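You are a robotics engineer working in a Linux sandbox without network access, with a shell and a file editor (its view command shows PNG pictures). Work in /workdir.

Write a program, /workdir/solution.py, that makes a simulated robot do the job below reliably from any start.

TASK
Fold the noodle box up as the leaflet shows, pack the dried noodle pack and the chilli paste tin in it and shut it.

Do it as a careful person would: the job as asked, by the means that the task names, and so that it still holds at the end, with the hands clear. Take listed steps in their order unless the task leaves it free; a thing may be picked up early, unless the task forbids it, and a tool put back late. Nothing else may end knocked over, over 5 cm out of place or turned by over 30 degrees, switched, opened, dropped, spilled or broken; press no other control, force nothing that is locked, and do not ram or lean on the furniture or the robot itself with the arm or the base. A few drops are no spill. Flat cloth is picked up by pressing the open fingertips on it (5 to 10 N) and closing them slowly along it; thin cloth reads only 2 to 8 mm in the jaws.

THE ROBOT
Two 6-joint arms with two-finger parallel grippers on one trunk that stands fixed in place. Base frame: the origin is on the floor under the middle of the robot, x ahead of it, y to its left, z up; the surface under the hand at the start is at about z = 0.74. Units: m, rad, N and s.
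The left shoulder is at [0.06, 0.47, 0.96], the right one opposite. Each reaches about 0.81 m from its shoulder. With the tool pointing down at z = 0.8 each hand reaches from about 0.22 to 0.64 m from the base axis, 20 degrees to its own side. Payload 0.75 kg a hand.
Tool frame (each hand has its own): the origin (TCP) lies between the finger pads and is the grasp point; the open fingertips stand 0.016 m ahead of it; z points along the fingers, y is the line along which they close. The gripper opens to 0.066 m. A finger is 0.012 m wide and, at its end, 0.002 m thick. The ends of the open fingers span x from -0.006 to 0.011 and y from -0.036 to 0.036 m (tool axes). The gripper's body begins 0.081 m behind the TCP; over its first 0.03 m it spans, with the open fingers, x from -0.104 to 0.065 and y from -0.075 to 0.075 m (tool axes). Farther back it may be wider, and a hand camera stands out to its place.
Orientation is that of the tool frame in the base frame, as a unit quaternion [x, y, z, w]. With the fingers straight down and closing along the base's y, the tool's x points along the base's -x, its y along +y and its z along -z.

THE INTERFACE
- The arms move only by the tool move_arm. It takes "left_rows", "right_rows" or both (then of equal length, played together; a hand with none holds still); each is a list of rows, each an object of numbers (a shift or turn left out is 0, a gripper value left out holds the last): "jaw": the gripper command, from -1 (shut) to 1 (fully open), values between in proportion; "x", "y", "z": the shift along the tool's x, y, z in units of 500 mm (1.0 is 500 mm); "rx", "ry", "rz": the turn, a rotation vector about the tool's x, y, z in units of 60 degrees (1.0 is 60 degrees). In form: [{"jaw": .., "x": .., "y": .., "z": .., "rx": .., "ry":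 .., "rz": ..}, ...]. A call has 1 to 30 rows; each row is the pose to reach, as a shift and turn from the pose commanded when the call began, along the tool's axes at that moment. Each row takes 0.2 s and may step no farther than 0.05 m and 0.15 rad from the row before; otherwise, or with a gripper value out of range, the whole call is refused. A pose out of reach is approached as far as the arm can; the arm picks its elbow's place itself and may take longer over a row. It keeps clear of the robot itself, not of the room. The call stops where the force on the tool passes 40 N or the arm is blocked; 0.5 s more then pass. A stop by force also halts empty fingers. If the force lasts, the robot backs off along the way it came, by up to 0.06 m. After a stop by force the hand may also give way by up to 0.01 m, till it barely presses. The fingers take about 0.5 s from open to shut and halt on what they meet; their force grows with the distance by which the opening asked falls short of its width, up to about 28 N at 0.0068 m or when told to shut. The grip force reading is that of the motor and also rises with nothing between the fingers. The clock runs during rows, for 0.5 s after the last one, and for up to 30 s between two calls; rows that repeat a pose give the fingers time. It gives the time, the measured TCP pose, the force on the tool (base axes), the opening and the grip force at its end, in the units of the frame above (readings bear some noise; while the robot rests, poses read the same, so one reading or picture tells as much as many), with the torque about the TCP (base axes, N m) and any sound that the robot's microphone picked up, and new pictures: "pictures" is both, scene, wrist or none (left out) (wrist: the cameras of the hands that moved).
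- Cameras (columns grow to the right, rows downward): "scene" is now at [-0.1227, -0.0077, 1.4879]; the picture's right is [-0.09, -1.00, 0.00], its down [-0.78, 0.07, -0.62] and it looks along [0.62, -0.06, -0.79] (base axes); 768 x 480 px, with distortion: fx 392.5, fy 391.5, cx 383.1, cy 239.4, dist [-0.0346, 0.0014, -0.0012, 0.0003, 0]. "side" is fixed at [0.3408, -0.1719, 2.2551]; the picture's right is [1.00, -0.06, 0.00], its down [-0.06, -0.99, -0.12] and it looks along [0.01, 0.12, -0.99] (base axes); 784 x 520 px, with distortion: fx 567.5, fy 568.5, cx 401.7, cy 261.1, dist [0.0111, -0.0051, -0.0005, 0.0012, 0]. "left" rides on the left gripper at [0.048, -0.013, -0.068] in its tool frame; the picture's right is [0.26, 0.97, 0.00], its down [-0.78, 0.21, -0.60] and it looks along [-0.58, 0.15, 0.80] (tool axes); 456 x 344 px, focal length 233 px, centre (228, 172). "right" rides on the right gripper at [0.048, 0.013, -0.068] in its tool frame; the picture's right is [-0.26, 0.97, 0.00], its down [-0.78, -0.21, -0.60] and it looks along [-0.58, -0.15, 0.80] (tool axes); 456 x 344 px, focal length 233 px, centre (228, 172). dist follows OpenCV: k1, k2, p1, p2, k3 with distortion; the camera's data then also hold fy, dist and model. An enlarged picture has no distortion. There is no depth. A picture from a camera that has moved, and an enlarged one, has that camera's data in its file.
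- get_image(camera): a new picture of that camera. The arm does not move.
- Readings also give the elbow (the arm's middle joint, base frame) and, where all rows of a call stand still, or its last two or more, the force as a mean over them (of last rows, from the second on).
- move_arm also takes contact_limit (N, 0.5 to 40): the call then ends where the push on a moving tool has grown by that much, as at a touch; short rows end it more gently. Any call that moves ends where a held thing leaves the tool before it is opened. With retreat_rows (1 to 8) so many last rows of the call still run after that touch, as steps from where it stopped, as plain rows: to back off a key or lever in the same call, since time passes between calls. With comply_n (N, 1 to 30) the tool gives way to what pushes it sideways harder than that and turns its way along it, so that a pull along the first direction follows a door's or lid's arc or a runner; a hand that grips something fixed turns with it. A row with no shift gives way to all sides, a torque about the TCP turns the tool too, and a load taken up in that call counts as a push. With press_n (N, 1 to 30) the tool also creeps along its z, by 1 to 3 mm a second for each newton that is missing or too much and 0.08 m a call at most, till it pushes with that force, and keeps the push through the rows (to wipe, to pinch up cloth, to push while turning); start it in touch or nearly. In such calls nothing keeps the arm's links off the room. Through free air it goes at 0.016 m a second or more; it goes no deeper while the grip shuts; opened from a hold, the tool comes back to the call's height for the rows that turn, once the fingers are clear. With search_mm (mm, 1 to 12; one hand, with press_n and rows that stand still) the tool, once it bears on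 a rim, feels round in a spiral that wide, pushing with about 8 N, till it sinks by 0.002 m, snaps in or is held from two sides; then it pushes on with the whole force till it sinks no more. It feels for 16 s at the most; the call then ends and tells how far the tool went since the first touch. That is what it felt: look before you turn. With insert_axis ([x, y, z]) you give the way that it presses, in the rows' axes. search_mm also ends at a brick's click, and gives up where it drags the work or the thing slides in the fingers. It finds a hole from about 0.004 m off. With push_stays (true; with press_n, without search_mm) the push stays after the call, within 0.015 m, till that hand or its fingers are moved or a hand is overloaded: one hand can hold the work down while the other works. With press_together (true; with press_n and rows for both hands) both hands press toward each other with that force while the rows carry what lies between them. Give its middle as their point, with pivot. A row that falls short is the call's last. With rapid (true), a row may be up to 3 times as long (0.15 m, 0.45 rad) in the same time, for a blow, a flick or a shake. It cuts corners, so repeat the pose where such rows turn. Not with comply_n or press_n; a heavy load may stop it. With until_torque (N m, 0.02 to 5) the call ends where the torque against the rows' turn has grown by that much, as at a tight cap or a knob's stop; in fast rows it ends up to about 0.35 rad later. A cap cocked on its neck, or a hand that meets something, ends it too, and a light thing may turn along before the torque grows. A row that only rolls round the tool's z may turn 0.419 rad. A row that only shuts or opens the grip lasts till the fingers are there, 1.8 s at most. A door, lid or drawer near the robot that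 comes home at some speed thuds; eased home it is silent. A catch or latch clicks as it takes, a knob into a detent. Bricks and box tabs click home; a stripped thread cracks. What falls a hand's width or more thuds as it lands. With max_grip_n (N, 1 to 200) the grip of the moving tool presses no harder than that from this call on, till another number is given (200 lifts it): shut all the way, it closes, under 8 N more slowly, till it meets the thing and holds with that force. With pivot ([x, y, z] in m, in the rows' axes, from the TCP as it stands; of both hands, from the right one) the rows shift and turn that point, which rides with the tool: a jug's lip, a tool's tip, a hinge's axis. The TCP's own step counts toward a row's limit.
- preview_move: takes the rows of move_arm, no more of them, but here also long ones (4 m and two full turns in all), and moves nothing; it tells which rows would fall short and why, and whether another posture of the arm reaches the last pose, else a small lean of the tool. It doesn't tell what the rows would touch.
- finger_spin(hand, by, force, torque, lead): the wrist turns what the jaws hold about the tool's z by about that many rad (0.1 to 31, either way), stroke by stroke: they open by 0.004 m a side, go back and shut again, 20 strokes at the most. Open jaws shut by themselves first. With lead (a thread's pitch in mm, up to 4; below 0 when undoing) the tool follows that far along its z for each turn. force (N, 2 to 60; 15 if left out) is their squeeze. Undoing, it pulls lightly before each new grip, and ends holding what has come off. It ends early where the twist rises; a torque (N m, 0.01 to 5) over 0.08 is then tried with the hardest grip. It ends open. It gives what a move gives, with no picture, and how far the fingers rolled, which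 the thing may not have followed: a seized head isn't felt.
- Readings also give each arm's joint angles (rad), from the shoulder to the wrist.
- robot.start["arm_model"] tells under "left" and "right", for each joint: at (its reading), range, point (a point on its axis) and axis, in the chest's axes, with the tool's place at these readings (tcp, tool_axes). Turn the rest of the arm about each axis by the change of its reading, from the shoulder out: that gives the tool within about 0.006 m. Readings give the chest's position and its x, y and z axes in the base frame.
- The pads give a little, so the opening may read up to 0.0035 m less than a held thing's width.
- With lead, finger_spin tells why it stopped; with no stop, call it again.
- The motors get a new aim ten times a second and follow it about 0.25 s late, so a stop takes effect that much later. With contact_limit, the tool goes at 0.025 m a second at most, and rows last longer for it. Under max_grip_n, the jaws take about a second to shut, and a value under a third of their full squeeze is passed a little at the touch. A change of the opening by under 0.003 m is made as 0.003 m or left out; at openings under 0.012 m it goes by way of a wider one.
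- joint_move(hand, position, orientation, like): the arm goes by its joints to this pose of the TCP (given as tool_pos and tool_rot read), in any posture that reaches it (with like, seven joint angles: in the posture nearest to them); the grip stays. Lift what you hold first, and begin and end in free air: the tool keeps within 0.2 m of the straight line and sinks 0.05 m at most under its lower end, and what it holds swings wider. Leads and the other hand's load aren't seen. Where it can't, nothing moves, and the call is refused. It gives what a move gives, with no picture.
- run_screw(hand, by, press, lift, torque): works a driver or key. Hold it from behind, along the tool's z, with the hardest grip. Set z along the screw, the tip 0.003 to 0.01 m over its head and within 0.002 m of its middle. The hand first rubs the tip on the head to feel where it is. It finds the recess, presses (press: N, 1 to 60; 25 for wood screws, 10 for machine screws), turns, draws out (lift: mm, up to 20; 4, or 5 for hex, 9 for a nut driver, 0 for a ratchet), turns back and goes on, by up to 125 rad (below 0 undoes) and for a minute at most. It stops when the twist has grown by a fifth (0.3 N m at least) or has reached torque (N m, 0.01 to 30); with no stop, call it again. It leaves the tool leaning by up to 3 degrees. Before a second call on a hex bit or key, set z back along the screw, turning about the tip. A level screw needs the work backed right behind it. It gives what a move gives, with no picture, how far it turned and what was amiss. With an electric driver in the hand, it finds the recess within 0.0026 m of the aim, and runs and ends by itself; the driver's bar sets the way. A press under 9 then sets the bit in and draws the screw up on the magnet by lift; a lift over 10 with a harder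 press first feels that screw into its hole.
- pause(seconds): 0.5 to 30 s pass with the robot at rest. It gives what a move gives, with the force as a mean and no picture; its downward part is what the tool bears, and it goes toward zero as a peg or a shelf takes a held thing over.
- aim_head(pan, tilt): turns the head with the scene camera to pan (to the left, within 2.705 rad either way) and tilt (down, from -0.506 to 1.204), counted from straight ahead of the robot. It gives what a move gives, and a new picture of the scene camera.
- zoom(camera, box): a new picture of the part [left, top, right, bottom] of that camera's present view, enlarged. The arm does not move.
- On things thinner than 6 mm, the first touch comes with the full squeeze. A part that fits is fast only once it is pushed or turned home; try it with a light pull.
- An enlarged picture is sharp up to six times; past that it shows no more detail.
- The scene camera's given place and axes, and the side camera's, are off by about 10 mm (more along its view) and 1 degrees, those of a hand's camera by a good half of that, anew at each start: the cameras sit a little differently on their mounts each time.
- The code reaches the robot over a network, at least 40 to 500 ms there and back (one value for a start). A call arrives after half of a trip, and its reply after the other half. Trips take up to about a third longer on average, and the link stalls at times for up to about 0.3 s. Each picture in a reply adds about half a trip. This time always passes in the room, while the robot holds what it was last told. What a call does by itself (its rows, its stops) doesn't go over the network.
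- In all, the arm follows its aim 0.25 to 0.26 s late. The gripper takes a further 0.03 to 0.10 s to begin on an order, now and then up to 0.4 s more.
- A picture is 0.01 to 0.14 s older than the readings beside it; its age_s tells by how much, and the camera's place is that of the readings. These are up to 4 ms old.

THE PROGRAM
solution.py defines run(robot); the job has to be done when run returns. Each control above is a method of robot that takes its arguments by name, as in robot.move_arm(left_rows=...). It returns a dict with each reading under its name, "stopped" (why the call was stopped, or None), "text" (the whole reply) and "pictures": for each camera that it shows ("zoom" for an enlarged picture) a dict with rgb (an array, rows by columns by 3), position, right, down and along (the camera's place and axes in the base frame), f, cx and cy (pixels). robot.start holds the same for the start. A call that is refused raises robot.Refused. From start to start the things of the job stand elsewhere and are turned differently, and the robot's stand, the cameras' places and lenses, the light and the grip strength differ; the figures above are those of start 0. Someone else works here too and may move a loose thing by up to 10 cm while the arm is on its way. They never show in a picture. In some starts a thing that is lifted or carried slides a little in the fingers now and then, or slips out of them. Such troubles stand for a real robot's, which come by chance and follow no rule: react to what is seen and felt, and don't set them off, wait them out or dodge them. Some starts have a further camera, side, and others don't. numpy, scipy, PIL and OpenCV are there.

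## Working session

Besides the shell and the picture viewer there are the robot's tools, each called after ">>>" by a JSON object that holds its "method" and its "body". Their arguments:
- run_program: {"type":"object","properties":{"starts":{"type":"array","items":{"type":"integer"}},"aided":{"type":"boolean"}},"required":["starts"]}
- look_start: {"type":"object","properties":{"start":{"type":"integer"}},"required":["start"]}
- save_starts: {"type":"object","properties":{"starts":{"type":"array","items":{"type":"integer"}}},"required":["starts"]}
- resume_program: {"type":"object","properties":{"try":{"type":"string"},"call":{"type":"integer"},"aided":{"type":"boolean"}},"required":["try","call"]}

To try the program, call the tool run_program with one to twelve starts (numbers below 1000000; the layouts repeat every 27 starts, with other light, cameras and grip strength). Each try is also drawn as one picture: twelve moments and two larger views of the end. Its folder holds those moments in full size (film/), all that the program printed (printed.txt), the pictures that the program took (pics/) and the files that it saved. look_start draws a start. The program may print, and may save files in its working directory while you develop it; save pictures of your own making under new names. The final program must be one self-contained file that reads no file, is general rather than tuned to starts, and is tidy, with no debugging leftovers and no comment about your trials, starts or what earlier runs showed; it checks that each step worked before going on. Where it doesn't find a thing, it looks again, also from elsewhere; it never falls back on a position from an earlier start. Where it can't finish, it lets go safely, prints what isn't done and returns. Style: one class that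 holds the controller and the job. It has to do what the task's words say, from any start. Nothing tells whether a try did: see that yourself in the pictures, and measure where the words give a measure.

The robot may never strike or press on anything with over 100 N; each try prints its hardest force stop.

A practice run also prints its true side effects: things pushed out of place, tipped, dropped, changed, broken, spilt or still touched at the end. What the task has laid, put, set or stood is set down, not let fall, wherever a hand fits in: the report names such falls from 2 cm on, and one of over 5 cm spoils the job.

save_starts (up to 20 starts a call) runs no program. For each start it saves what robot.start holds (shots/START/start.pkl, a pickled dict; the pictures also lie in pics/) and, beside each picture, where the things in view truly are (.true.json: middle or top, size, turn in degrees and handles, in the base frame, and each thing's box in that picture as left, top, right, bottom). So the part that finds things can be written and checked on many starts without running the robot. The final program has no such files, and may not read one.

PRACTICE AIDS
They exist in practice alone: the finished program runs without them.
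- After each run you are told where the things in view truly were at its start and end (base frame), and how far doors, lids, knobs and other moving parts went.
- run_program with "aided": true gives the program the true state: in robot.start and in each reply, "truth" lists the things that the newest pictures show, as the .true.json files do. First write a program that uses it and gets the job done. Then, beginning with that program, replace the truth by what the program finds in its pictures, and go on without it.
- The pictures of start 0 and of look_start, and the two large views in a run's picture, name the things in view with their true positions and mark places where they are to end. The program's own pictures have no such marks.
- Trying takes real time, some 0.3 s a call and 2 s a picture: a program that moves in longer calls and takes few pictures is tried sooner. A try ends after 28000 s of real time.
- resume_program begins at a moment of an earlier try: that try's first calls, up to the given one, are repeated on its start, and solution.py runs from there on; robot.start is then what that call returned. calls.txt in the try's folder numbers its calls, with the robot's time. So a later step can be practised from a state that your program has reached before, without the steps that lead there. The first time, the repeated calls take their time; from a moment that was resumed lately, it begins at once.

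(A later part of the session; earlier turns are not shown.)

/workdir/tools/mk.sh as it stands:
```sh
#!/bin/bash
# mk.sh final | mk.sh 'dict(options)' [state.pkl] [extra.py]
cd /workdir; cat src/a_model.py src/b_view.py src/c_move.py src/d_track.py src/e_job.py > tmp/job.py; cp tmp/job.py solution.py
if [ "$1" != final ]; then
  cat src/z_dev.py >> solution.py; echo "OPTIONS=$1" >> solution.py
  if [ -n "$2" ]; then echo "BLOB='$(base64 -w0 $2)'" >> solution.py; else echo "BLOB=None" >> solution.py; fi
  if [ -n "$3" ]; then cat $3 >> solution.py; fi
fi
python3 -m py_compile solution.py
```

>>> {"method": "run_program", "body": {"starts": [2,7,9,11,3,6], "aided": true}}

```text
start 2: the program ran to its end; ended at 914 s after 385 calls; force stops 0; side effects: none; picture: runs/073_start2/film.png
truly, at the start (base frame, m): noodle box middle [0.383, -0.01, 0.741], turned -25.0 degrees; dried noodle pack middle [0.356, 0.412, 0.749], turned 54.0 degrees; noodle box inside top [0.385, -0.007, 0.742], turned -25.0 degrees; chilli paste tin middle [0.579, -0.218, 0.748], turned 85.0 degrees; noodle box left back ear middle [0.298, 0.112, 0.741], turned to 0.0 degrees (shut 90.0, open 0.0); noodle box lid middle [0.461, 0.157, 0.741], turned to 0.0 degrees (shut 90.0, open 0.0); noodle box lid tongue middle [0.491, 0.221, 0.741], turned to 0.0 degrees (shut 90.0, open 0.0); noodle box back wall middle [0.423, 0.075, 0.741], turned to -0.0 degrees (shut 90.0, open 0.0); noodle box wall top middle [0.33, -0.125, 0.741], turned to -0.0 degrees (shut 90.0, open 0.0); noodle box left front ear middle [0.237, -0.037, 0.741], turned to -0.0 degrees (shut 90.0, open 0.0); noodle box front wall middle [0.344, -0.094, 0.741], turned to -0.0 degrees (shut 90.0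, open 0.0); noodle box inner wall middle [0.315, -0.157, 0.741], turned to -0.0 degrees (shut 90.0, open 0.0); noodle box left side middle [0.273, 0.042, 0.741], turned to 0.0 degrees (shut 90.0, open 0.0); noodle box right front ear middle [0.457, -0.14, 0.741], turned to -0.0 degrees (shut 90.0, open 0.0); noodle box right side middle [0.494, -0.062, 0.741], turned to 0.0 degrees (shut 90.0, open 0.0); noodle box right back ear middle [0.532, 0.003, 0.741], turned to 0.0 degrees (shut 90.0, open 0.0)
truly, at the end (base frame, m): noodle box middle [0.409, -0.03, 0.741], turned 3.0 degrees; dried noodle pack middle [0.407, 0.003, 0.751], turned -178.0 degrees; noodle box inside top [0.409, -0.027, 0.742], turned 3.0 degrees; chilli paste tin middle [0.376, -0.057, 0.75], turned -140.0 degrees; noodle box wall top middle [0.412, -0.088, 0.803], turned to 90.2 degrees (shut 90.0, open 0.0); noodle box lid tongue middle [0.412, -0.088, 0.793], turned to 81.8 degrees (shut 90.0, open 0.0); noodle box left front ear middle [0.348, -0.091, 0.772], turned to 91.2 degrees (shut 90.0, open 0.0); noodle box front wall middle [0.412, -0.092, 0.772], turned to 89.1 degrees (shut 90.0, open 0.0); noodle box inner wall middle [0.412, -0.084, 0.772], turned to 90.9 degrees (shut 90.0, open 0.0); noodle box right front ear middle [0.476, -0.085, 0.772], turned to 91.3 degrees (shut 90.0, open 0.0)
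truly, parts that move: noodle box left back ear turns from 90 (shut) to 0 (open) degrees: 0 at the start, -0.6 to 146.5 on the way, 91.8 at the end; noodle box lid turns from 90 (shut) to 0 (open) degrees: 0 at the start, -0.2 to 89.7 on the way, 89.7 at the end; noodle box lid tongue turns from 90 (shut) to 0 (open) degrees: 0 at the start, 0 to 115.1 on the way, 81.8 at the end; noodle box back wall turns from 90 (shut) to 0 (open) degrees: -0 at the start, -0.7 to 90.6 on the way, 90.4 at the end; noodle box wall top turns from 90 (shut) to 0 (open) degrees: -0 at the start, -0 to 101.6 on the way, 90.2 at the end; noodle box left front ear turns from 90 (shut) to 0 (open) degrees: -0 at the start, -11.3 to 148.7 on the way, 91.2 at the end; noodle box front wall turns from 90 (shut) to 0 (open) degrees: -0 at the start, -0.3 to 90.4 on the way, 89.1 at the end; noodle box inner wall turns from 90 (shut) to 0 (open) degrees: -0 at the start, -0.1 to 102.1 on the way, 90.9 at the end
{'roll_front': 7, 'fold_ear': 2}
While folding in the front ears: a move was stopped: stopped in row 2 (right hand): the fo
While rolling the front wall over: a move was stopped: stopped in row 1 (right hand): the 
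[323] 7 BW=44 LID=1 TG=67
The box is folded, packed and shut.

start 7: the program ran to its end; ended at 943 s after 410 calls; force stops 0; side effects: none; picture: runs/073_start7/film.png
truly, at the start (base frame, m): noodle box middle [0.375, -0.042, 0.741], turned -171.0 degrees; dried noodle pack middle [0.363, 0.346, 0.749], turned 82.0 degrees; noodle box inside top [0.375, -0.045, 0.742], turned -171.0 degrees; chilli paste tin middle [0.397, -0.331, 0.75], turned -90.0 degrees; noodle box inner wall middle [0.35, 0.118, 0.741], turned to -0.0 degrees (shut 90.0, open 0.0); noodle box wall top middle [0.355, 0.084, 0.741], turned to -0.0 degrees (shut 90.0, open 0.0); noodle box front wall middle [0.36, 0.049, 0.741], turned to 0.0 degrees (shut 90.0, open 0.0); noodle box left front ear middle [0.482, 0.062, 0.741], turned to -0.0 degrees (shut 90.0, open 0.0); noodle box right front ear middle [0.241, 0.024, 0.741], turned to -0.0 degrees (shut 90.0, open 0.0); noodle box left side middle [0.496, -0.023, 0.741], turned to -0.0 degrees (shut 90.0, open 0.0); noodle box right back ear middle [0.259, -0.136, 0.741], turned to 0.0 degrees (shut 90.0, open 0.0); noodle box right side middle [0.254, -0.061, 0.741], turned to 0.0 degrees (shut 90.0, open 0.0); noodle box back wall middle [0.39, -0.134, 0.741], turned to 0.0 degrees (shut 90.0, open 0.0); noodle box left back ear middle [0.514, -0.096, 0.741], turned to 0.0 degrees (shut 90.0, open 0.0); noodle box lid middle [0.404, -0.224, 0.741], turned to 0.0 degrees (shut 90.0, open 0.0); noodle box lid tongue middle [0.415, -0.294, 0.741], turned to -0.0 degrees (shut 90.0, open 0.0)
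truly, at the end (base frame, m): noodle box middle [0.411, 0.019, 0.741], turned 178.0 degrees; dried noodle pack middle [0.411, -0.014, 0.751], turned -2.0 degrees; noodle box inside top [0.411, 0.016, 0.742], turned 178.0 degrees; chilli paste tin middle [0.382, 0.046, 0.75], turned 150.0 degrees; noodle box wall top middle [0.413, 0.077, 0.803], turned to 90.4 degrees (shut 90.0, open 0.0); noodle box lid tongue middle [0.413, 0.077, 0.793], turned to 81.6 degrees (shut 90.0, open 0.0); noodle box right front ear middle [0.349, 0.08, 0.772], turned to 90.2 degrees (shut 90.0, open 0.0); noodle box front wall middle [0.413, 0.081, 0.772], turned to 89.2 degrees (shut 90.0, open 0.0); noodle box inner wall middle [0.413, 0.073, 0.772], turned to 90.8 degrees (shut 90.0, open 0.0); noodle box left front ear middle [0.477, 0.076, 0.772], turned to 90.0 degrees (shut 90.0, open 0.0)
truly, parts that move: noodle box inner wall turns from 90 (shut) to 0 (open) degrees: -0 at the start, -0.1 to 103.3 on the way, 90.8 at the end; noodle box wall top turns from 90 (shut) to 0 (open) degrees: -0 at the start, -0 to 102 on the way, 90.4 at the end; noodle box front wall turns from 90 (shut) to 0 (open) degrees: 0 at the start, -0.1 to 90.4 on the way, 89.2 at the end; noodle box left front ear turns from 90 (shut) to 0 (open) degrees: -0 at the start, -14.7 to 149 on the way, 90 at the end; noodle box right front ear turns from 90 (shut) to 0 (open) degrees: -0 at the start, -10.4 to 149.6 on the way, 90.2 at the end; noodle box left side turns from 90 (shut) to 0 (open) degrees: -0 at the start, -0 to 148.3 on the way, 89.1 at the end; noodle box right back ear turns from 90 (shut) to 0 (open) degrees: 0 at the start, -1.7 to 145.9 on the way, 89.8 at the end; noodle box right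 side turns from 90 (shut) to 0 (open) degrees: 0 at the start, 0 to 146.1 on the way, 89.1 at the end
{'roll_front': 4, 'fold_side': 2}
While standing the near side up: a move was stopped: stopped in row 1 (left hand): the for
While rolling the front wall over: a move was stopped: stopped in row 1 (left hand): the f
[330] 7 BW=43 LID=1 TG=67
While packing the noodles: the dried noodle pack is not where it was seen
The box is folded, packed and shut.

start 9: the program ran to its end; ended at 916 s after 406 calls; force stops 0; side effects: none; picture: runs/073_start9/film.png
truly, at the start (base frame, m): noodle box middle [0.455, 0.039, 0.741], turned 180.0 degrees; dried noodle pack middle [0.473, 0.302, 0.749], turned -168.0 degrees; noodle box inside top [0.455, 0.036, 0.742], turned 180.0 degrees; chilli paste tin middle [0.54, -0.267, 0.748], turned -127.0 degrees; noodle box inner wall middle [0.456, 0.201, 0.741], turned to -0.0 degrees (shut 90.0, open 0.0); noodle box wall top middle [0.455, 0.166, 0.741], turned to -0.0 degrees (shut 90.0, open 0.0); noodle box front wall middle [0.455, 0.131, 0.741], turned to -0.0 degrees (shut 90.0, open 0.0); noodle box right front ear middle [0.333, 0.126, 0.741], turned to -0.0 degrees (shut 90.0, open 0.0); noodle box left front ear middle [0.577, 0.124, 0.741], turned to -0.0 degrees (shut 90.0, open 0.0); noodle box right side middle [0.332, 0.039, 0.741], turned to 0.0 degrees (shut 90.0, open 0.0); noodle box left side middle [0.577, 0.038, 0.741], turned to 0.0 degrees (shut 90.0, open 0.0); noodle box right back ear middle [0.325, -0.035, 0.741], turned to 0.0 degrees (shut 90.0, open 0.0); noodle box back wall middle [0.454, -0.055, 0.741], turned to -0.0 degrees (shut 90.0, open 0.0); noodle box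 left back ear middle [0.583, -0.037, 0.741], turned to 0.0 degrees (shut 90.0, open 0.0)
truly, at the end (base frame, m): noodle box middle [0.406, 0.016, 0.741], turned 178.0 degrees; dried noodle pack middle [0.404, -0.016, 0.751], turned -2.0 degrees; noodle box inside top [0.406, 0.013, 0.742], turned 178.0 degrees; chilli paste tin middle [0.382, 0.043, 0.75], turned 112.0 degrees; noodle box wall top middle [0.408, 0.074, 0.803], turned to 89.5 degrees (shut 90.0, open 0.0); noodle box lid tongue middle [0.408, 0.074, 0.793], turned to 81.8 degrees (shut 90.0, open 0.0); noodle box right front ear middle [0.344, 0.076, 0.772], turned to 91.1 degrees (shut 90.0, open 0.0); noodle box front wall middle [0.408, 0.077, 0.772], turned to 89.1 degrees (shut 90.0, open 0.0); noodle box inner wall middle [0.408, 0.07, 0.773], turned to 91.7 degrees (shut 90.0, open 0.0); noodle box left front ear middle [0.472, 0.072, 0.772], turned to 91.0 degrees (shut 90.0, open 0.0)
truly, parts that move: noodle box inner wall turns from 90 (shut) to 0 (open) degrees: -0 at the start, -0.1 to 96.2 on the way, 91.7 at the end; noodle box wall top turns from 90 (shut) to 0 (open) degrees: -0 at the start, -0 to 101.4 on the way, 89.5 at the end; noodle box front wall turns from 90 (shut) to 0 (open) degrees: -0 at the start, -0.1 to 90.5 on the way, 89.1 at the end; noodle box right front ear turns from 90 (shut) to 0 (open) degrees: -0 at the start, -9.2 to 148.9 on the way, 91.1 at the end; noodle box left front ear turns from 90 (shut) to 0 (open) degrees: -0 at the start, -12.3 to 148.7 on the way, 91 at the end; noodle box right side turns from 90 (shut) to 0 (open) degrees: 0 at the start, 0 to 145.5 on the way, 88.9 at the end; noodle box left side turns from 90 (shut) to 0 (open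) degrees: 0 at the start, 0 to 147.1 on the way, 89 at the end; noodle box right back ear turns from 90 (shut) to 0 (open) degrees: 0 at the start, -0.5 to 144.3 on the way, 90.9 at the end
{'roll_front': 6, 'raise_back': 1}
While rolling the front wall over: a move was stopped: stopped in row 2 (left hand): the f
While raising the back wall and the lid: a move was stopped: stopped in row 2 (right hand)
[341] 7 BW=45 LID=1 TG=67
The box is folded, packed and shut.

start 11: the program ran to its end; ended at 993 s after 373 calls; force stops 0; side effects: none; picture: runs/073_start11/film.png
truly, at the start (base frame, m): noodle box middle [0.37, 0.105, 0.741], turned -155.0 degrees; dried noodle pack middle [0.365, 0.444, 0.749], turned -118.0 degrees; noodle box inside top [0.371, 0.103, 0.742], turned -155.0 degrees; chilli paste tin middle [0.518, -0.339, 0.748], turned -59.0 degrees; noodle box wall top middle [0.316, 0.221, 0.741], turned to -0.0 degrees (shut 90.0, open 0.0); noodle box front wall middle [0.331, 0.189, 0.741], turned to -0.0 degrees (shut 90.0, open 0.0); noodle box inner wall middle [0.301, 0.252, 0.741], turned to -0.0 degrees (shut 90.0, open 0.0); noodle box left front ear middle [0.444, 0.235, 0.741], turned to -0.0 degrees (shut 90.0, open 0.0); noodle box left side middle [0.48, 0.157, 0.741], turned to 0.0 degrees (shut 90.0, open 0.0); noodle box right front ear middle [0.223, 0.132, 0.741], turned to -0.0 degrees (shut 90.0, open 0.0); noodle box right back ear middle [0.285, -0.017, 0.741], turned to 0.0 degrees (shut 90.0, open 0.0); noodle box right side middle [0.259, 0.054, 0.741], turned to 0.0 degrees (shut 90.0, open 0.0); noodle box back wall middle [0.409, 0.021, 0.741], turned to -0.0 degrees (shut 90.0, open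 0.0); noodle box left back ear middle [0.518, 0.092, 0.741], turned to 0.0 degrees (shut 90.0, open 0.0); noodle box lid middle [0.448, -0.061, 0.741], turned to 0.0 degrees (shut 90.0, open 0.0); noodle box lid tongue middle [0.478, -0.125, 0.741], turned to 0.0 degrees (shut 90.0, open 0.0)
truly, at the end (base frame, m): noodle box middle [0.406, 0.03, 0.741], turned 178.0 degrees; dried noodle pack middle [0.406, -0.001, 0.751], turned -2.0 degrees; chilli paste tin middle [0.385, 0.057, 0.75], turned -165.0 degrees; noodle box wall top middle [0.408, 0.088, 0.803], turned to 90.6 degrees (shut 90.0, open 0.0); noodle box lid tongue middle [0.408, 0.088, 0.793], turned to 81.7 degrees (shut 90.0, open 0.0); noodle box right front ear middle [0.344, 0.09, 0.772], turned to 91.3 degrees (shut 90.0, open 0.0); noodle box front wall middle [0.408, 0.092, 0.772], turned to 89.1 degrees (shut 90.0, open 0.0); noodle box inner wall middle [0.408, 0.085, 0.772], turned to 90.6 degrees (shut 90.0, open 0.0); noodle box left front ear middle [0.472, 0.087, 0.772], turned to 90.8 degrees (shut 90.0, open 0.0)
truly, parts that move: noodle box wall top turns from 90 (shut) to 0 (open) degrees: -0 at the start, -0 to 102.3 on the way, 90.6 at the end; noodle box front wall turns from 90 (shut) to 0 (open) degrees: -0 at the start, -0.1 to 90.4 on the way, 89.1 at the end; noodle box inner wall turns from 90 (shut) to 0 (open) degrees: -0 at the start, -0.1 to 94.8 on the way, 90.6 at the end; noodle box left front ear turns from 90 (shut) to 0 (open) degrees: -0 at the start, -13.7 to 149.4 on the way, 90.8 at the end; noodle box left side turns from 90 (shut) to 0 (open) degrees: 0 at the start, 0 to 147.7 on the way, 89.1 at the end; noodle box right front ear turns from 90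 (shut) to 0 (open) degrees: -0 at the start, -9.3 to 149.1 on the way, 91.3 at the end; noodle box right back ear turns from 90 (shut) to 0 (open) degrees: 0 at the start, -1.8 to 141.4 on the way, 90 at the end; noodle box right side turns from 90 (shut) to 0 (open) degrees: 0 at the start, 0 to 145.6 on the way, 89.1 at the end
{'roll_front': 8, 'lift_far_side': 2}
While standing the far side up: a move was stopped: stopped in row 1 (right hand): the for
While rolling the front wall over: a move was stopped: stopped in row 1 (left hand): the f
[310] 7 BW=43 LID=2 TG=66
The box is folded, packed and shut.

start 3: the program ran to its end; ended at 943 s after 414 calls; force stops 0; side effects: none; picture: runs/073_start3/film.png
truly, at the start (base frame, m): noodle box middle [0.339, 0.032, 0.741], turned -146.0 degrees; dried noodle pack middle [0.392, 0.463, 0.749], turned -123.0 degrees; noodle box inside top [0.34, 0.029, 0.742], turned -146.0 degrees; chilli paste tin middle [0.333, -0.255, 0.748], turned 66.0 degrees; noodle box right back ear middle [0.274, -0.103, 0.741], turned to 0.0 degrees (shut 90.0, open 0.0); noodle box back wall middle [0.391, -0.046, 0.741], turned to -0.0 degrees (shut 90.0, open 0.0); noodle box lid middle [0.442, -0.121, 0.741], turned to 0.0 degrees (shut 90.0, open 0.0); noodle box right side middle [0.237, -0.037, 0.741], turned to 0.0 degrees (shut 90.0, open 0.0); noodle box left front ear middle [0.391, 0.171, 0.741], turned to -0.0 degrees (shut 90.0, open 0.0); noodle box lid tongue middle [0.481, -0.179, 0.741], turned to 0.0 degrees (shut 90.0, open 0.0); noodle box wall top middle [0.267, 0.137, 0.741], turned to -0.0 degrees (shut 90.0, open 0.0); noodle box inner wall middle [0.248, 0.166, 0.741], turned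 to -0.0 degrees (shut 90.0, open 0.0); noodle box front wall middle [0.287, 0.108, 0.741], turned to -0.0 degrees (shut 90.0, open 0.0); noodle box left side middle [0.44, 0.1, 0.741], turned to 0.0 degrees (shut 90.0, open 0.0); noodle box right front ear middle [0.189, 0.035, 0.741], turned to -0.0 degrees (shut 90.0, open 0.0); noodle box left back ear middle [0.487, 0.042, 0.741], turned to 0.0 degrees (shut 90.0, open 0.0)
truly, at the end (base frame, m): noodle box middle [0.409, 0.022, 0.741], turned 179.0 degrees; dried noodle pack middle [0.408, -0.012, 0.751], turned -2.0 degrees; noodle box inside top [0.408, 0.019, 0.742], turned 179.0 degrees; chilli paste tin middle [0.384, 0.047, 0.75], turned -71.0 degrees; noodle box wall top middle [0.41, 0.08, 0.803], turned to 90.2 degrees (shut 90.0, open 0.0); noodle box lid tongue middle [0.41, 0.08, 0.793], turned to 81.7 degrees (shut 90.0, open 0.0); noodle box right front ear middle [0.346, 0.082, 0.772], turned to 90.0 degrees (shut 90.0, open 0.0); noodle box front wall middle [0.41, 0.083, 0.772], turned to 89.2 degrees (shut 90.0, open 0.0); noodle box inner wall middle [0.41, 0.076, 0.772], turned to 91.1 degrees (shut 90.0, open 0.0); noodle box left front ear middle [0.474, 0.079, 0.772], turned to 90.0 degrees (shut 90.0, open 0.0)
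truly, parts that move: noodle box right back ear turns from 90 (shut) to 0 (open) degrees: 0 at the start, -0.6 to 140.7 on the way, 89.9 at the end; noodle box back wall turns from 90 (shut) to 0 (open) degrees: -0 at the start, -0.6 to 90.4 on the way, 90.4 at the end; noodle box lid turns from 90 (shut) to 0 (open) degrees: 0 at the start, -0.1 to 89.8 on the way, 89.8 at the end; noodle box right side turns from 90 (shut) to 0 (open) degrees: 0 at the start, 0 to 145.5 on the way, 89 at the end; noodle box left front ear turns from 90 (shut) to 0 (open) degrees: -0 at the start, -11.8 to 148.8 on the way, 90 at the end; noodle box lid tongue turns from 90 (shut) to 0 (open) degrees: 0 at the start, 0 to 130.3 on the way, 81.7 at the end; noodle box wall top turns from 90 (shut) to 0 (open) degrees: -0 at the start, -0 to 102.7 on the way, 90.2 at the end; noodle box inner wall turns from 90 (shut) to 0 (open) degrees: -0 at the start, -0.1 to 93.6 on the way, 91.1 at the end
{'roll_front': 5, 'fold_tongue': 2}
While rolling the front wall over: a move was stopped: stopped in row 1 (left hand): the f
While raising the back wall and the lid: a move was stopped: stopped in row 2 (right hand)
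[351] 7 BW=42 LID=1 TG=77
The box is folded, packed and shut.

start 6: the program ran to its end; ended at 890 s after 381 calls; force stops 0; side effects: none; picture: runs/073_start6/film.png
truly, at the start (base frame, m): noodle box middle [0.42, -0.045, 0.741], turned 170.0 degrees; dried noodle pack middle [0.367, 0.402, 0.749], turned 80.0 degrees; noodle box inside top [0.419, -0.047, 0.742], turned 170.0 degrees; chilli paste tin middle [0.459, -0.44, 0.748], turned -48.0 degrees; noodle box right front ear middle [0.314, 0.061, 0.741], turned to -0.0 degrees (shut 90.0, open 0.0); noodle box lid middle [0.389, -0.226, 0.741], turned to 0.0 degrees (shut 90.0, open 0.0); noodle box front wall middle [0.435, 0.046, 0.741], turned to -0.0 degrees (shut 90.0, open 0.0); noodle box wall top middle [0.441, 0.081, 0.741], turned to -0.0 degrees (shut 90.0, open 0.0); noodle box inner wall middle [0.447, 0.115, 0.741], turned to -0.0 degrees (shut 90.0, open 0.0); noodle box right side middle [0.299, -0.024, 0.741], turned to 0.0 degrees (shut 90.0, open 0.0); noodle box lid tongue middle [0.377, -0.296, 0.741], turned to 0.0 degrees (shut 90.0, open 0.0); noodle box back wall middle [0.404, -0.137, 0.741], turned to -0.0 degrees (shut 90.0, open 0.0); noodle box right back ear middle [0.28, -0.097, 0.741], turned to 0.0 degrees (shut 90.0, open 0.0); noodle box left back ear middle [0.535, -0.14, 0.741], turned to 0.0 degrees (shut 90.0, open 0.0); noodle box left front ear middle [0.554, 0.02, 0.741], turned to -0.0 degrees (shut 90.0, open 0.0); noodle box left side middle [0.54, -0.065, 0.741], turned to 0.0 degrees (shut 90.0, open 0.0)
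truly, at the end (base frame, m): noodle box middle [0.408, 0.019, 0.741], turned 179.0 degrees; dried noodle pack middle [0.408, -0.014, 0.751], turned -1.0 degrees; noodle box inside top [0.408, 0.017, 0.742], turned 179.0 degrees; chilli paste tin middle [0.381, 0.046, 0.75], turned -139.0 degrees; noodle box wall top middle [0.409, 0.077, 0.803], turned to 89.9 degrees (shut 90.0, open 0.0); noodle box lid tongue middle [0.409, 0.077, 0.793], turned to 81.7 degrees (shut 90.0, open 0.0); noodle box right front ear middle [0.345, 0.079, 0.772], turned to 90.8 degrees (shut 90.0, open 0.0); noodle box front wall middle [0.409, 0.081, 0.772], turned to 89.2 degrees (shut 90.0, open 0.0); noodle box inner wall middle [0.409, 0.074, 0.772], turned to 91.3 degrees (shut 90.0, open 0.0); noodle box left front ear middle [0.473, 0.076, 0.772], turned to 90.5 degrees (shut 90.0, open 0.0)
truly, parts that move: noodle box right front ear turns from 90 (shut) to 0 (open) degrees: -0 at the start, -9.3 to 150.4 on the way, 90.8 at the end; noodle box lid turns from 90 (shut) to 0 (open) degrees: 0 at the start, -0.2 to 89.8 on the way, 89.8 at the end; noodle box front wall turns from 90 (shut) to 0 (open) degrees: -0 at the start, -0.1 to 90.5 on the way, 89.2 at the end; noodle box wall top turns from 90 (shut) to 0 (open) degrees: -0 at the start, -0 to 102.1 on the way, 89.9 at the end; noodle box inner wall turns from 90 (shut) to 0 (open) degrees: -0 at the start, -0.1 to 97.1 on the way, 91.3 at the end; noodle box right side turns from 90 (shut) to 0 (open) degrees: 0 at the start, 0 to 145.6 on the way, 89 at the end; noodle box lid tongue turns from 90 (shut) to 0 (open) degrees: 0 at the start, 0 to 115.2 on the way, 81.7 at the end; noodle box back wall turns from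 90 (shut) to 0 (open) degrees: -0 at the start, -0.6 to 90.5 on the way, 90.3 at the end
{'roll_front': 7, 'slide_tray': 1}
While rolling the front wall over: a move was stopped: stopped in row 2 (left hand): the f
[308] 7 BW=42 LID=1 TG=67
While packing the noodles: a move was stopped: stopped in row 2 (left hand): the force on 
The box is folded, packed and shut.
```

```bash
cd /workdir && cp -r src dev/src_073 && tools/mk.sh final && cp solution.py dev/solution_074.py && diff dev/solution_065.py solution.py; tail -4 solution.py
```

```text
178a179
> SPRUNG_BACK = {'front': 51, 'top': 57, 'inner': 60}                   # the rolled wall when its tabs don't hold
550a552
>         pushes = {h: self.push[h] for h in HANDS if h not in ways}
552a555
>         self.push.update(pushes)              # a hand that held the work down takes its push up again
613,614c616,619
<         """Lets go of whatever the hands hold or press on, and takes them away upward and outward."""
<         for hand in sorted(HANDS, key=lambda h: np.linalg.norm(self.push[h])):
---
>         """Lets go of whatever the hands hold and takes them away; the one that holds the work down leaves last."""
>         first, last = sorted(HANDS, key=lambda h: np.linalg.norm(self.push[h]))
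>         self.move({last: [dict(rows=3)]})
>         for hand in (first, last):
620c625
<                 self.move({hand: [self.rise(hand, 130)]})
---
>                 self.move({hand: [dict(gap=OPEN, rows=2), self.rise(hand, 130)]})
1178c1183,1184
<         self.clicks = 0
---
>         if self.folds['front'] <= 80:         # a wall that stays up keeps the tabs that have clicked
>             self.clicks = 0
1185,1190c1191,1200
<         self.move({hand: [closed(23, 17, 2), closed(18, 17, 2)]})
<         for gap in (9.5, 8.5, 10.5, 9):
<             for way in ([closed(14, 19), closed(gap, 19)], [closed(gap, 5, 8), dict(rows=3)], [closed(0, 6, 2)]):
<                 if self.clicks < 2:
<                     self.move({hand: way})
<         self.move({hand: [self.wall_grip(gap=26, z=12, rows=4), dict(rows=2), self.wall_grip(gap=30, z=130)]})
---
>         try:
>             self.move({hand: [closed(23, 17, 2), closed(18, 17, 2)]})
>             for gap in (9.5, 8.5, 10.5, 9):
>                 for way in ([closed(14, 19), closed(gap, 19)], [closed(gap, 5, 8), dict(rows=3)], [closed(0, 6, 2)]):
>                     if self.clicks < 2:
>                         self.move({hand: way})
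>         finally:
>             self.folds.update(LOCKED if self.clicks >= 2 else SPRUNG_BACK)
>         self.move({hand: [dict(push=[0, 0, 0], rows=3), self.wall_grip(gap=26, z=12, rows=4), dict(rows=2),
>                           self.wall_grip(gap=30, z=130)]})
1196a1207,1208
>             if self.folds['front'] > 80 and self.clicks >= 2:
>                 break
1202c1214
<                 expected = {'front': 89, 'top': 87, 'inner': 94} if self.clicks >= 2 else {'front': 51, 'top': 57, 'inner': 60}
---
>                 expected = {name: self.folds[name] for name in SPRUNG_BACK}
1205,1206d1216
<             if self.folds['front'] > 80 and self.clicks >= 2:
<                 break


def run(robot):
    NoodleBoxJob(robot).run()
```

>>> {"method": "run_program", "body": {"starts": [187,188,189,190,191,192,193,194,195,196,197,198]}}

```text
start 187: the program ran to its end; ended at 920 s after 369 calls; force stops 0; side effects: none; picture: runs/074_start187/film.png
truly, at the start (base frame, m): noodle box middle [0.381, 0.05, 0.741], turned -159.0 degrees; dried noodle pack middle [0.229, 0.396, 0.749], turned -84.0 degrees; noodle box inside top [0.382, 0.048, 0.742], turned -159.0 degrees; chilli paste tin middle [0.366, -0.386, 0.748], turned -46.0 degrees; noodle box inner wall middle [0.322, 0.201, 0.741], turned to -0.0 degrees (shut 90.0, open 0.0); noodle box wall top middle [0.335, 0.169, 0.741], turned to -0.0 degrees (shut 90.0, open 0.0); noodle box front wall middle [0.347, 0.136, 0.741], turned to -0.0 degrees (shut 90.0, open 0.0); noodle box left front ear middle [0.463, 0.175, 0.741], turned to -0.0 degrees (shut 90.0, open 0.0); noodle box right back ear middle [0.288, -0.066, 0.741], turned to 0.0 degrees (shut 90.0, open 0.0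); noodle box right side middle [0.267, 0.006, 0.741], turned to 0.0 degrees (shut 90.0, open 0.0); noodle box right front ear middle [0.236, 0.087, 0.741], turned to -0.0 degrees (shut 90.0, open 0.0); noodle box back wall middle [0.415, -0.037, 0.741], turned to -0.0 degrees (shut 90.0, open 0.0); noodle box left side middle [0.495, 0.095, 0.741], turned to 0.0 degrees (shut 90.0, open 0.0); noodle box lid middle [0.448, -0.121, 0.741], turned to 0.0 degrees (shut 90.0, open 0.0); noodle box left back ear middle [0.528, 0.027, 0.741], turned to 0.0 degrees (shut 90.0, open 0.0); noodle box lid tongue middle [0.473, -0.187, 0.741], turned to 0.0 degrees (shut 90.0, open 0.0)
truly, at the end (base frame, m): noodle box middle [0.408, 0.026, 0.741], turned 179.0 degrees; dried noodle pack middle [0.409, -0.006, 0.751], turned 178.0 degrees; noodle box inside top [0.408, 0.023, 0.742], turned 179.0 degrees; chilli paste tin middle [0.383, 0.052, 0.75], turned -152.0 degrees; noodle box wall top middle [0.41, 0.084, 0.803], turned to 90.9 degrees (shut 90.0, open 0.0); noodle box lid tongue middle [0.41, 0.084, 0.793], turned to 81.2 degrees (shut 90.0, open 0.0); noodle box right front ear middle [0.346, 0.086, 0.772], turned to 90.4 degrees (shut 90.0, open 0.0); noodle box front wall middle [0.41, 0.088, 0.772], turned to 89.6 degrees (shut 90.0, open 0.0); noodle box inner wall middle [0.41, 0.08, 0.772], turned to 90.3 degrees (shut 90.0, open 0.0); noodle box left front ear middle [0.474, 0.083, 0.772], turned to 90.1 degrees (shut 90.0, open 0.0)
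truly, parts that move: noodle box inner wall turns from 90 (shut) to 0 (open) degrees: -0 at the start, -0.1 to 102 on the way, 90.3 at the end; noodle box wall top turns from 90 (shut) to 0 (open) degrees: -0 at the start, -0 to 101.6 on the way, 90.9 at the end; noodle box front wall turns from 90 (shut) to 0 (open) degrees: -0 at the start, -0.1 to 90.4 on the way, 89.6 at the end; noodle box left front ear turns from 90 (shut) to 0 (open) degrees: -0 at the start, -13.3 to 149.3 on the way, 90.1 at the end; noodle box right back ear turns from 90 (shut) to 0 (open) degrees: 0 at the start, 0 to 147.8 on the way, 89.3 at the end; noodle box right side turns from 90 (shut) to 0 (open) degrees: 0 at the start, 0 to 145 on the way, 89.1 at the end; noodle box right front ear turns from 90 (shut) to 0 (open) degrees: -0 at the start, -8.2 to 149 on the way, 90.4 at the end; noodle box back wall turns from 90 (shut) to 0 (open) degrees: -0 at the start, -0.6 to 90.5 on the way, 90 at the end
The box is folded, packed and shut.

start 188: the program ran to its end; ended at 866 s after 376 calls; force stops 0; side effects: none; picture: runs/074_start188/film.png
truly, at the start (base frame, m): noodle box middle [0.449, 0.093, 0.741], turned -3.0 degrees; dried noodle pack middle [0.44, 0.448, 0.749], turned 81.0 degrees; noodle box inside top [0.449, 0.096, 0.742], turned -3.0 degrees; chilli paste tin middle [0.441, -0.31, 0.748], turned -152.0 degrees; noodle box left front ear middle [0.323, 0.015, 0.741], turned to -0.0 degrees (shut 90.0, open 0.0); noodle box inner wall middle [0.44, -0.068, 0.741], turned to -0.0 degrees (shut 90.0, open 0.0); noodle box wall top middle [0.442, -0.034, 0.741], turned to -0.0 degrees (shut 90.0, open 0.0); noodle box front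 wall middle [0.444, 0.001, 0.741], turned to -0.0 degrees (shut 90.0, open 0.0); noodle box left side middle [0.327, 0.101, 0.741], turned to 0.0 degrees (shut 90.0, open 0.0); noodle box left back ear middle [0.325, 0.176, 0.741], turned to 0.0 degrees (shut 90.0, open 0.0); noodle box right front ear middle [0.566, 0.0, 0.741], turned to -0.0 degrees (shut 90.0, open 0.0); noodle box lid middle [0.46, 0.277, 0.741], turned to 0.0 degrees (shut 90.0, open 0.0); noodle box back wall middle [0.455, 0.187, 0.741], turned to -0.0 degrees (shut 90.0, open 0.0); noodle box lid tongue middle [0.464, 0.348, 0.741], turned to 0.0 degrees (shut 90.0, open 0.0); noodle box right side middle [0.571, 0.086, 0.741], turned to 0.0 degrees (shut 90.0, open 0.0); noodle box right back ear middle [0.582, 0.161, 0.741], turned to 0.0 degrees (shut 90.0, open 0.0)
truly, at the end (base frame, m): noodle box middle [0.413, -0.025, 0.741], turned 2.0 degrees; dried noodle pack middle [0.411, 0.006, 0.751], turned 2.0 degrees; noodle box inside top [0.413, -0.022, 0.742], turned 2.0 degrees; chilli paste tin middle [0.386, -0.052, 0.75], turned -90.0 degrees; noodle box wall top middle [0.416, -0.083, 0.803], turned to 92.2 degrees (shut 90.0, open 0.0); noodle box lid tongue middle [0.416, -0.082, 0.793], turned to 81.5 degrees (shut 90.0, open 0.0); noodle box left front ear middle [0.352, -0.085, 0.772], turned to 91.6 degrees (shut 90.0, open 0.0); noodle box front wall middle [0.416, -0.086, 0.772], turned to 89.2 degrees (shut 90.0, open 0.0); noodle box inner wall middle [0.416, -0.079, 0.772], turned to 89.0 degrees (shut 90.0, open 0.0); noodle box right front ear middle [0.48, -0.081, 0.772], turned to 89.5 degrees (shut 90.0, open 0.0)
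truly, parts that move: noodle box left front ear turns from 90 (shut) to 0 (open) degrees: -0 at the start, -9.2 to 149.2 on the way, 91.6 at the end; noodle box inner wall turns from 90 (shut) to 0 (open) degrees: -0 at the start, -0 to 96.3 on the way, 89 at the end; noodle box wall top turns from 90 (shut) to 0 (open) degrees: -0 at the start, -0.8 to 101.7 on the way, 92.2 at the end; noodle box front wall turns from 90 (shut) to 0 (open) degrees: -0 at the start, -0.4 to 90.4 on the way, 89.2 at the end; noodle box left side turns from 90 (shut) to 0 (open) degrees: 0 at the start, 0 to 145.5 on the way, 89.3 at the end; noodle box left back ear turns from 90 (shut) to 0 (open) degrees: 0 at the start, -0.5 to 142.3 on the way, 89.9 at the end; noodle box right front ear turns from 90 (shut) to 0 (open) degrees: -0 at the start, -17 to 149.7 on the way, 89.5 at the end; noodle box lid turns from 90 (shut) to 0 (open) degrees: 0 at the start, -0.1 to 90 on the way, 90 at the end
While clearing the work place: a move was stopped: stopped in row 7 (right hand): the held thing left the tool; the commanded pose is now the measured one
The box is folded, packed and shut.

start 189: the program ran to its end; ended at 940 s after 353 calls; force stops 0; side effects: none; picture: runs/074_start189/film.png
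truly, at the start (base frame, m): noodle box middle [0.349, 0.09, 0.741], turned 15.0 degrees; dried noodle pack middle [0.297, 0.449, 0.749], turned -4.0 degrees; noodle box inside top [0.348, 0.093, 0.742], turned 15.0 degrees; chilli paste tin middle [0.341, -0.455, 0.748], turned -50.0 degrees; noodle box lid middle [0.301, 0.268, 0.741], turned to 0.0 degrees (shut 90.0, open 0.0); noodle box lid tongue middle [0.282, 0.336, 0.741], turned to 0.0 degrees (shut 90.0, open 0.0); noodle box right back ear middle [0.454, 0.197, 0.741], turned to 0.0 degrees (shut 90.0, open 0.0); noodle box back wall middle [0.324, 0.181, 0.741], turned to -0.0 degrees (shut 90.0, open 0.0); noodle box right side middle [0.467, 0.122, 0.741], turned to 0.0 degrees (shut 90.0, open 0.0); noodle box left front ear middle [0.254, -0.025, 0.741], turned to -0.0 degrees (shut 90.0, open 0.0); noodle box left back ear middle [0.205, 0.129, 0.741], turned to 0.0 degrees (shut 90.0, open 0.0); noodle box front wall middle [0.373, 0.001, 0.741], turned to -0.0 degrees (shut 90.0, open 0.0); noodle box wall top middle [0.383, -0.032, 0.741], turned to -0.0 degrees (shut 90.0, open 0.0); noodle box left side middle [0.231, 0.058, 0.741], turned to 0.0 degrees (shut 90.0, open 0.0); noodle box inner wall middle [0.392, -0.066, 0.741], turned to -0.0 degrees (shut 90.0, open 0.0); noodle box right front ear middle [0.489, 0.039, 0.741], turned to -0.0 degrees (shut 90.0, open 0.0)
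truly, at the end (base frame, m): noodle box middle [0.401, -0.025, 0.741], turned 1.0 degrees; dried noodle pack middle [0.398, 0.007, 0.751], turned -180.0 degrees; noodle box inside top [0.401, -0.022, 0.742], turned 1.0 degrees; chilli paste tin middle [0.376, -0.052, 0.75], turned 41.0 degrees; noodle box wall top middle [0.402, -0.083, 0.803], turned to 90.2 degrees (shut 90.0, open 0.0); noodle box lid tongue middle [0.402, -0.083, 0.793], turned to 81.7 degrees (shut 90.0, open 0.0); noodle box left front ear middle [0.338, -0.085, 0.772], turned to 90.8 degrees (shut 90.0, open 0.0); noodle box front wall middle [0.402, -0.087, 0.772], turned to 89.1 degrees (shut 90.0, open 0.0); noodle box inner wall middle [0.402, -0.079, 0.772], turned to 90.9 degrees (shut 90.0, open 0.0); noodle box right front ear middle [0.466, -0.082, 0.772], turned to 90.7 degrees (shut 90.0, open 0.0)
truly, parts that move: noodle box lid turns from 90 (shut) to 0 (open) degrees: 0 at the start, -0.1 to 89.7 on the way, 89.7 at the end; noodle box lid tongue turns from 90 (shut) to 0 (open) degrees: 0 at the start, 0 to 115.1 on the way, 81.7 at the end; noodle box right back ear turns from 90 (shut) to 0 (open) degrees: 0 at the start, -1 to 150.9 on the way, 91.6 at the end; noodle box back wall turns from 90 (shut) to 0 (open) degrees: -0 at the start, -0.6 to 90.6 on the way, 90.4 at the end; noodle box right side turns from 90 (shut) to 0 (open) degrees: 0 at the start, 0 to 148.4 on the way, 89 at the end; noodle box left front ear turns from 90 (shut) to 0 (open) degrees: -0 at the start, -6.4 to 149.1 on the way, 90.8 at the end; noodle box left back ear turns from 90 (shut) to 0 (open) degrees: 0 at the start, -0.6 to 147 on the way, 91.1 at the end; noodle box front wall turns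 from 90 (shut) to 0 (open) degrees: -0 at the start, -0.1 to 90.4 on the way, 89.1 at the end
The box is folded, packed and shut.

start 190: the program ran to its end; ended at 837 s after 347 calls; force stops 0; side effects: none; picture: runs/074_start190/film.png
truly, at the start (base frame, m): noodle box middle [0.412, 0.05, 0.741], turned 160.0 degrees; dried noodle pack middle [0.449, 0.437, 0.749], turned -53.0 degrees; noodle box inside top [0.411, 0.047, 0.742], turned 160.0 degrees; chilli paste tin middle [0.337, -0.212, 0.75], turned 42.0 degrees; noodle box inner wall middle [0.467, 0.202, 0.741], turned to -0.0 degrees (shut 90.0, open 0.0); noodle box wall top middle [0.455, 0.169, 0.741], turned to -0.0 degrees (shut 90.0, open 0.0); noodle box front wall middle [0.443, 0.136, 0.741], turned to -0.0 degrees (shut 90.0, open 0.0); noodle box right front ear middle [0.327, 0.172, 0.741], turned to -0.0 degrees (shut 90.0, open 0.0); noodle box left front ear middle [0.555, 0.089, 0.741], turned to 0.0 degrees (shut 90.0, open 0.0); noodle box lid middle [0.349, -0.123, 0.741], turned to 0.0 degrees (shut 90.0, open 0.0); noodle box right back ear middle [0.265, 0.023, 0.741], turned to 0.0 degrees (shut 90.0, open 0.0); noodle box back wall middle [0.38, -0.038, 0.741], turned to 0.0 degrees (shut 90.0, open 0.0); noodle box lid tongue middle [0.325, -0.19, 0.741], turned to -0.1 degrees (shut 90.0, open 0.0); noodle box right side middle [0.297, 0.091, 0.741], turned to -0.0 degrees (shut 90.0, open 0.0); noodle box left side middle [0.526, 0.008, 0.741], turned to 0.0 degrees (shut 90.0, open 0.0); leaflet middle [0.808, 0.139, 0.873], turned -89.0 degrees
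truly, at the end (base frame, m): noodle box middle [0.412, 0.026, 0.741], turned 177.0 degrees; dried noodle pack middle [0.411, -0.007, 0.751], turned 177.0 degrees; noodle box inside top [0.412, 0.023, 0.742], turned 177.0 degrees; chilli paste tin middle [0.388, 0.054, 0.75], turned -97.0 degrees; noodle box wall top middle [0.415, 0.084, 0.803], turned to 90.8 degrees (shut 90.0, open 0.0); noodle box lid tongue middle [0.415, 0.084, 0.793], turned to 81.6 degrees (shut 90.0, open 0.0); noodle box right front ear middle [0.351, 0.087, 0.772], turned to 91.0 degrees (shut 90.0, open 0.0); noodle box front wall middle [0.415, 0.088, 0.772], turned to 89.1 degrees (shut 90.0, open 0.0); noodle box inner wall middle [0.415, 0.08, 0.772], turned to 90.3 degrees (shut 90.0, open 0.0); noodle box left front ear middle [0.479, 0.082, 0.772], turned to 90.1 degrees (shut 90.0, open 0.0)
truly, parts that move: noodle box inner wall turns from 90 (shut) to 0 (open) degrees: -0 at the start, -0.1 to 99.9 on the way, 90.3 at the end; noodle box wall top turns from 90 (shut) to 0 (open) degrees: -0 at the start, -0 to 101.9 on the way, 90.8 at the end; noodle box front wall turns from 90 (shut) to 0 (open) degrees: -0 at the start, -0.1 to 90.4 on the way, 89.1 at the end; noodle box right front ear turns from 90 (shut) to 0 (open) degrees: -0 at the start, -9.6 to 149.6 on the way, 91 at the end; noodle box left front ear turns from 90 (shut) to 0 (open) degrees: 0 at the start, -12.8 to 150 on the way, 90.1 at the end; noodle box lid turns from 90 (shut) to 0 (open) degrees: 0 at the start, -0.1 to 89.8 on the way, 89.8 at the end; noodle box right back ear turns from 90 (shut) to 0 (open) degrees: 0 at the start, 0 to 141.1 on the way, 90 at the end; noodle box back wall turns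 from 90 (shut) to 0 (open) degrees: 0 at the start, -0.7 to 90.5 on the way, 90.4 at the end
The box is folded, packed and shut.

start 191: the program ran to its end; ended at 852 s after 360 calls; force stops 0; side effects: none; picture: runs/074_start191/film.png
truly, at the start (base frame, m): noodle box middle [0.383, -0.01, 0.741], turned -25.0 degrees; dried noodle pack middle [0.356, 0.412, 0.749], turned 54.0 degrees; noodle box inside top [0.385, -0.007, 0.742], turned -25.0 degrees; chilli paste tin middle [0.579, -0.218, 0.748], turned 85.0 degrees; noodle box lid middle [0.461, 0.157, 0.741], turned to 0.0 degrees (shut 90.0, open 0.0); noodle box left back ear middle [0.298, 0.112, 0.741], turned to 0.0 degrees (shut 90.0, open 0.0); noodle box lid tongue middle [0.491, 0.221, 0.741], turned to 0.0 degrees (shut 90.0, open 0.0); noodle box back wall middle [0.423, 0.075, 0.741], turned to -0.0 degrees (shut 90.0, open 0.0); noodle box left side middle [0.273, 0.042, 0.741], turned to 0.0 degrees (shut 90.0, open 0.0); noodle box right back ear middle [0.532, 0.003, 0.741], turned to 0.0 degrees (shut 90.0, open 0.0); noodle box left front ear middle [0.237, -0.037, 0.741], turned to -0.0 degrees (shut 90.0, open 0.0); noodle box right side middle [0.494, -0.062, 0.741], turned to 0.0 degrees (shut 90.0, open 0.0); noodle box front wall middle [0.344, -0.094, 0.741], turned to -0.0 degrees (shut 90.0, open 0.0); leaflet middle [0.749, 0.149, 0.873], turned -87.0 degrees; noodle box wall top middle [0.33, -0.125, 0.741], turned to -0.0 degrees (shut 90.0, open 0.0); noodle box right front ear middle [0.457, -0.14, 0.741], turned to -0.0 degrees (shut 90.0, open 0.0)
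truly, at the end (base frame, m): noodle box middle [0.41, -0.019, 0.741], turned 1.0 degrees; dried noodle pack middle [0.408, 0.013, 0.751], turned -179.0 degrees; noodle box inside top [0.41, -0.017, 0.742], turned 1.0 degrees; chilli paste tin middle [0.381, -0.045, 0.75], turned -139.0 degrees; noodle box wall top middle [0.411, -0.077, 0.803], turned to 89.2 degrees (shut 90.0, open 0.0); noodle box lid tongue middle [0.411, -0.077, 0.793], turned to 81.8 degrees (shut 90.0, open 0.0); noodle box left front ear middle [0.347, -0.079, 0.772], turned to 91.2 degrees (shut 90.0, open 0.0); noodle box front wall middle [0.411, -0.081, 0.772], turned to 89.2 degrees (shut 90.0, open 0.0); noodle box inner wall middle [0.411, -0.074, 0.773], turned to 92.1 degrees (shut 90.0, open 0.0); noodle box right front ear middle [0.475, -0.077, 0.772], turned to 89.5 degrees (shut 90.0, open 0.0)
truly, parts that move: noodle box lid turns from 90 (shut) to 0 (open) degrees: 0 at the start, -0.1 to 89.7 on the way, 89.7 at the end; noodle box left back ear turns from 90 (shut) to 0 (open) degrees: 0 at the start, -0.2 to 144.3 on the way, 89.9 at the end; noodle box lid tongue turns from 90 (shut) to 0 (open) degrees: 0 at the start, 0 to 114.8 on the way, 81.8 at the end; noodle box back wall turns from 90 (shut) to 0 (open) degrees: -0 at the start, -0.7 to 90.5 on the way, 90.4 at the end; noodle box left side turns from 90 (shut) to 0 (open) degrees: 0 at the start, 0 to 145.6 on the way, 88.9 at the end; noodle box right back ear turns from 90 (shut) to 0 (open) degrees: 0 at the start, -7.4 to 147.9 on the way, 89.9 at the end; noodle box left front ear turns from 90 (shut) to 0 (open) degrees: -0 at the start, -9.4 to 148.9 on the way, 91.2 at the end; noodle box right side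 turns from 90 (shut) to 0 (open) degrees: 0 at the start, 0 to 148 on the way, 89.1 at the end
The box is folded, packed and shut.

start 192: the program ran to its end; ended at 765 s after 360 calls; force stops 0; side effects: none; picture: runs/074_start192/film.png
truly, at the start (base frame, m): noodle box middle [0.339, 0.032, 0.741], turned -146.0 degrees; dried noodle pack middle [0.392, 0.463, 0.749], turned -123.0 degrees; noodle box inside top [0.34, 0.029, 0.742], turned -146.0 degrees; chilli paste tin middle [0.333, -0.255, 0.748], turned 66.0 degrees; noodle box left front ear middle [0.391, 0.171, 0.741], turned to -0.0 degrees (shut 90.0, open 0.0); noodle box back wall middle [0.391, -0.046, 0.741], turned to -0.0 degrees (shut 90.0, open 0.0); noodle box right back ear middle [0.274, -0.103, 0.741], turned to 0.0 degrees (shut 90.0, open 0.0); noodle box lid middle [0.442, -0.121, 0.741], turned to 0.0 degrees (shut 90.0, open 0.0); noodle box right side middle [0.237, -0.037, 0.741], turned to 0.0 degrees (shut 90.0, open 0.0); noodle box left side middle [0.44, 0.1, 0.741], turned to 0.0 degrees (shut 90.0, open 0.0); noodle box lid tongue middle [0.481, -0.179, 0.741], turned to 0.0 degrees (shut 90.0, open 0.0); noodle box inner wall middle [0.248, 0.166, 0.741], turned to -0.0 degrees (shut 90.0, open 0.0); noodle box right front ear middle [0.189, 0.035, 0.741], turned to -0.0 degrees (shut 90.0, open 0.0); noodle box wall top middle [0.267, 0.137, 0.741], turned to -0.0 degrees (shut 90.0, open 0.0); noodle box left back ear middle [0.487, 0.042, 0.741], turned to 0.0 degrees (shut 90.0, open 0.0); noodle box front wall middle [0.287, 0.108, 0.741], turned to -0.0 degrees (shut 90.0, open 0.0)
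truly, at the end (base frame, m): noodle box middle [0.408, 0.025, 0.741], turned 180.0 degrees; dried noodle pack middle [0.392, 0.463, 0.749], turned -123.0 degrees; noodle box inside top [0.408, 0.022, 0.742], turned 180.0 degrees; chilli paste tin middle [0.416, -0.442, 0.748], turned 21.0 degrees; noodle box lid tongue middle [0.407, -0.163, 0.878], turned to 67.0 degrees (shut 90.0, open 0.0); noodle box lid middle [0.407, -0.125, 0.826], turned to 0.7 degrees (shut 90.0, open 0.0); noodle box wall top middle [0.408, 0.083, 0.803], turned to 87.8 degrees (shut 90.0, open 0.0); noodle box right front ear middle [0.344, 0.084, 0.772], turned to 90.1 degrees (shut 90.0, open 0.0); noodle box front wall middle [0.408, 0.087, 0.772], turned to 88.6 degrees (shut 90.0, open 0.0); noodle box inner wall middle [0.408, 0.079, 0.773], turned to 93.4 degrees (shut 90.0, open 0.0); noodle box left front ear middle [0.472, 0.084, 0.772], turned to 89.5 degrees (shut 90.0, open 0.0); noodle box back wall middle [0.407, -0.06, 0.763], turned to 43.2 degrees (shut 90.0, open 0.0)
truly, parts that move: noodle box left front ear turns from 90 (shut) to 0 (open) degrees: -0 at the start, -16.4 to 149.3 on the way, 89.5 at the end; noodle box back wall turns from 90 (shut) to 0 (open) degrees: -0 at the start, -0.6 to 89.1 on the way, 43.2 at the end; noodle box right back ear turns from 90 (shut) to 0 (open) degrees: 0 at the start, -1.2 to 145.7 on the way, 85.6 at the end; noodle box lid turns from 90 (shut) to 0 (open) degrees: 0 at the start, -0.1 to 8.4 on the way, 0.7 at the end; noodle box right side turns from 90 (shut) to 0 (open) degrees: 0 at the start, 0 to 145 on the way, 88.9 at the end; noodle box left side turns from 90 (shut) to 0 (open) degrees: 0 at the start, 0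 to 148.7 on the way, 89.3 at the end; noodle box lid tongue turns from 90 (shut) to 0 (open) degrees: 0 at the start, 0 to 114.9 on the way, 67 at the end; noodle box inner wall turns from 90 (shut) to 0 (open) degrees: -0 at the start, -0 to 102 on the way, 93.4 at the end
While packing the noodles: the dried noodle pack is not where it was seen
While packing the noodles: the dried noodle pack is not where it was seen
While packing the noodles: the dried noodle pack is not where it was seen
While packing the noodles: the dried noodle pack is not where it was seen
Not done: packing the noodles, packing the tin, shutting the lid

start 193: the program ran to its end; ended at 852 s after 372 calls; force stops 0; side effects: none; picture: runs/074_start193/film.png
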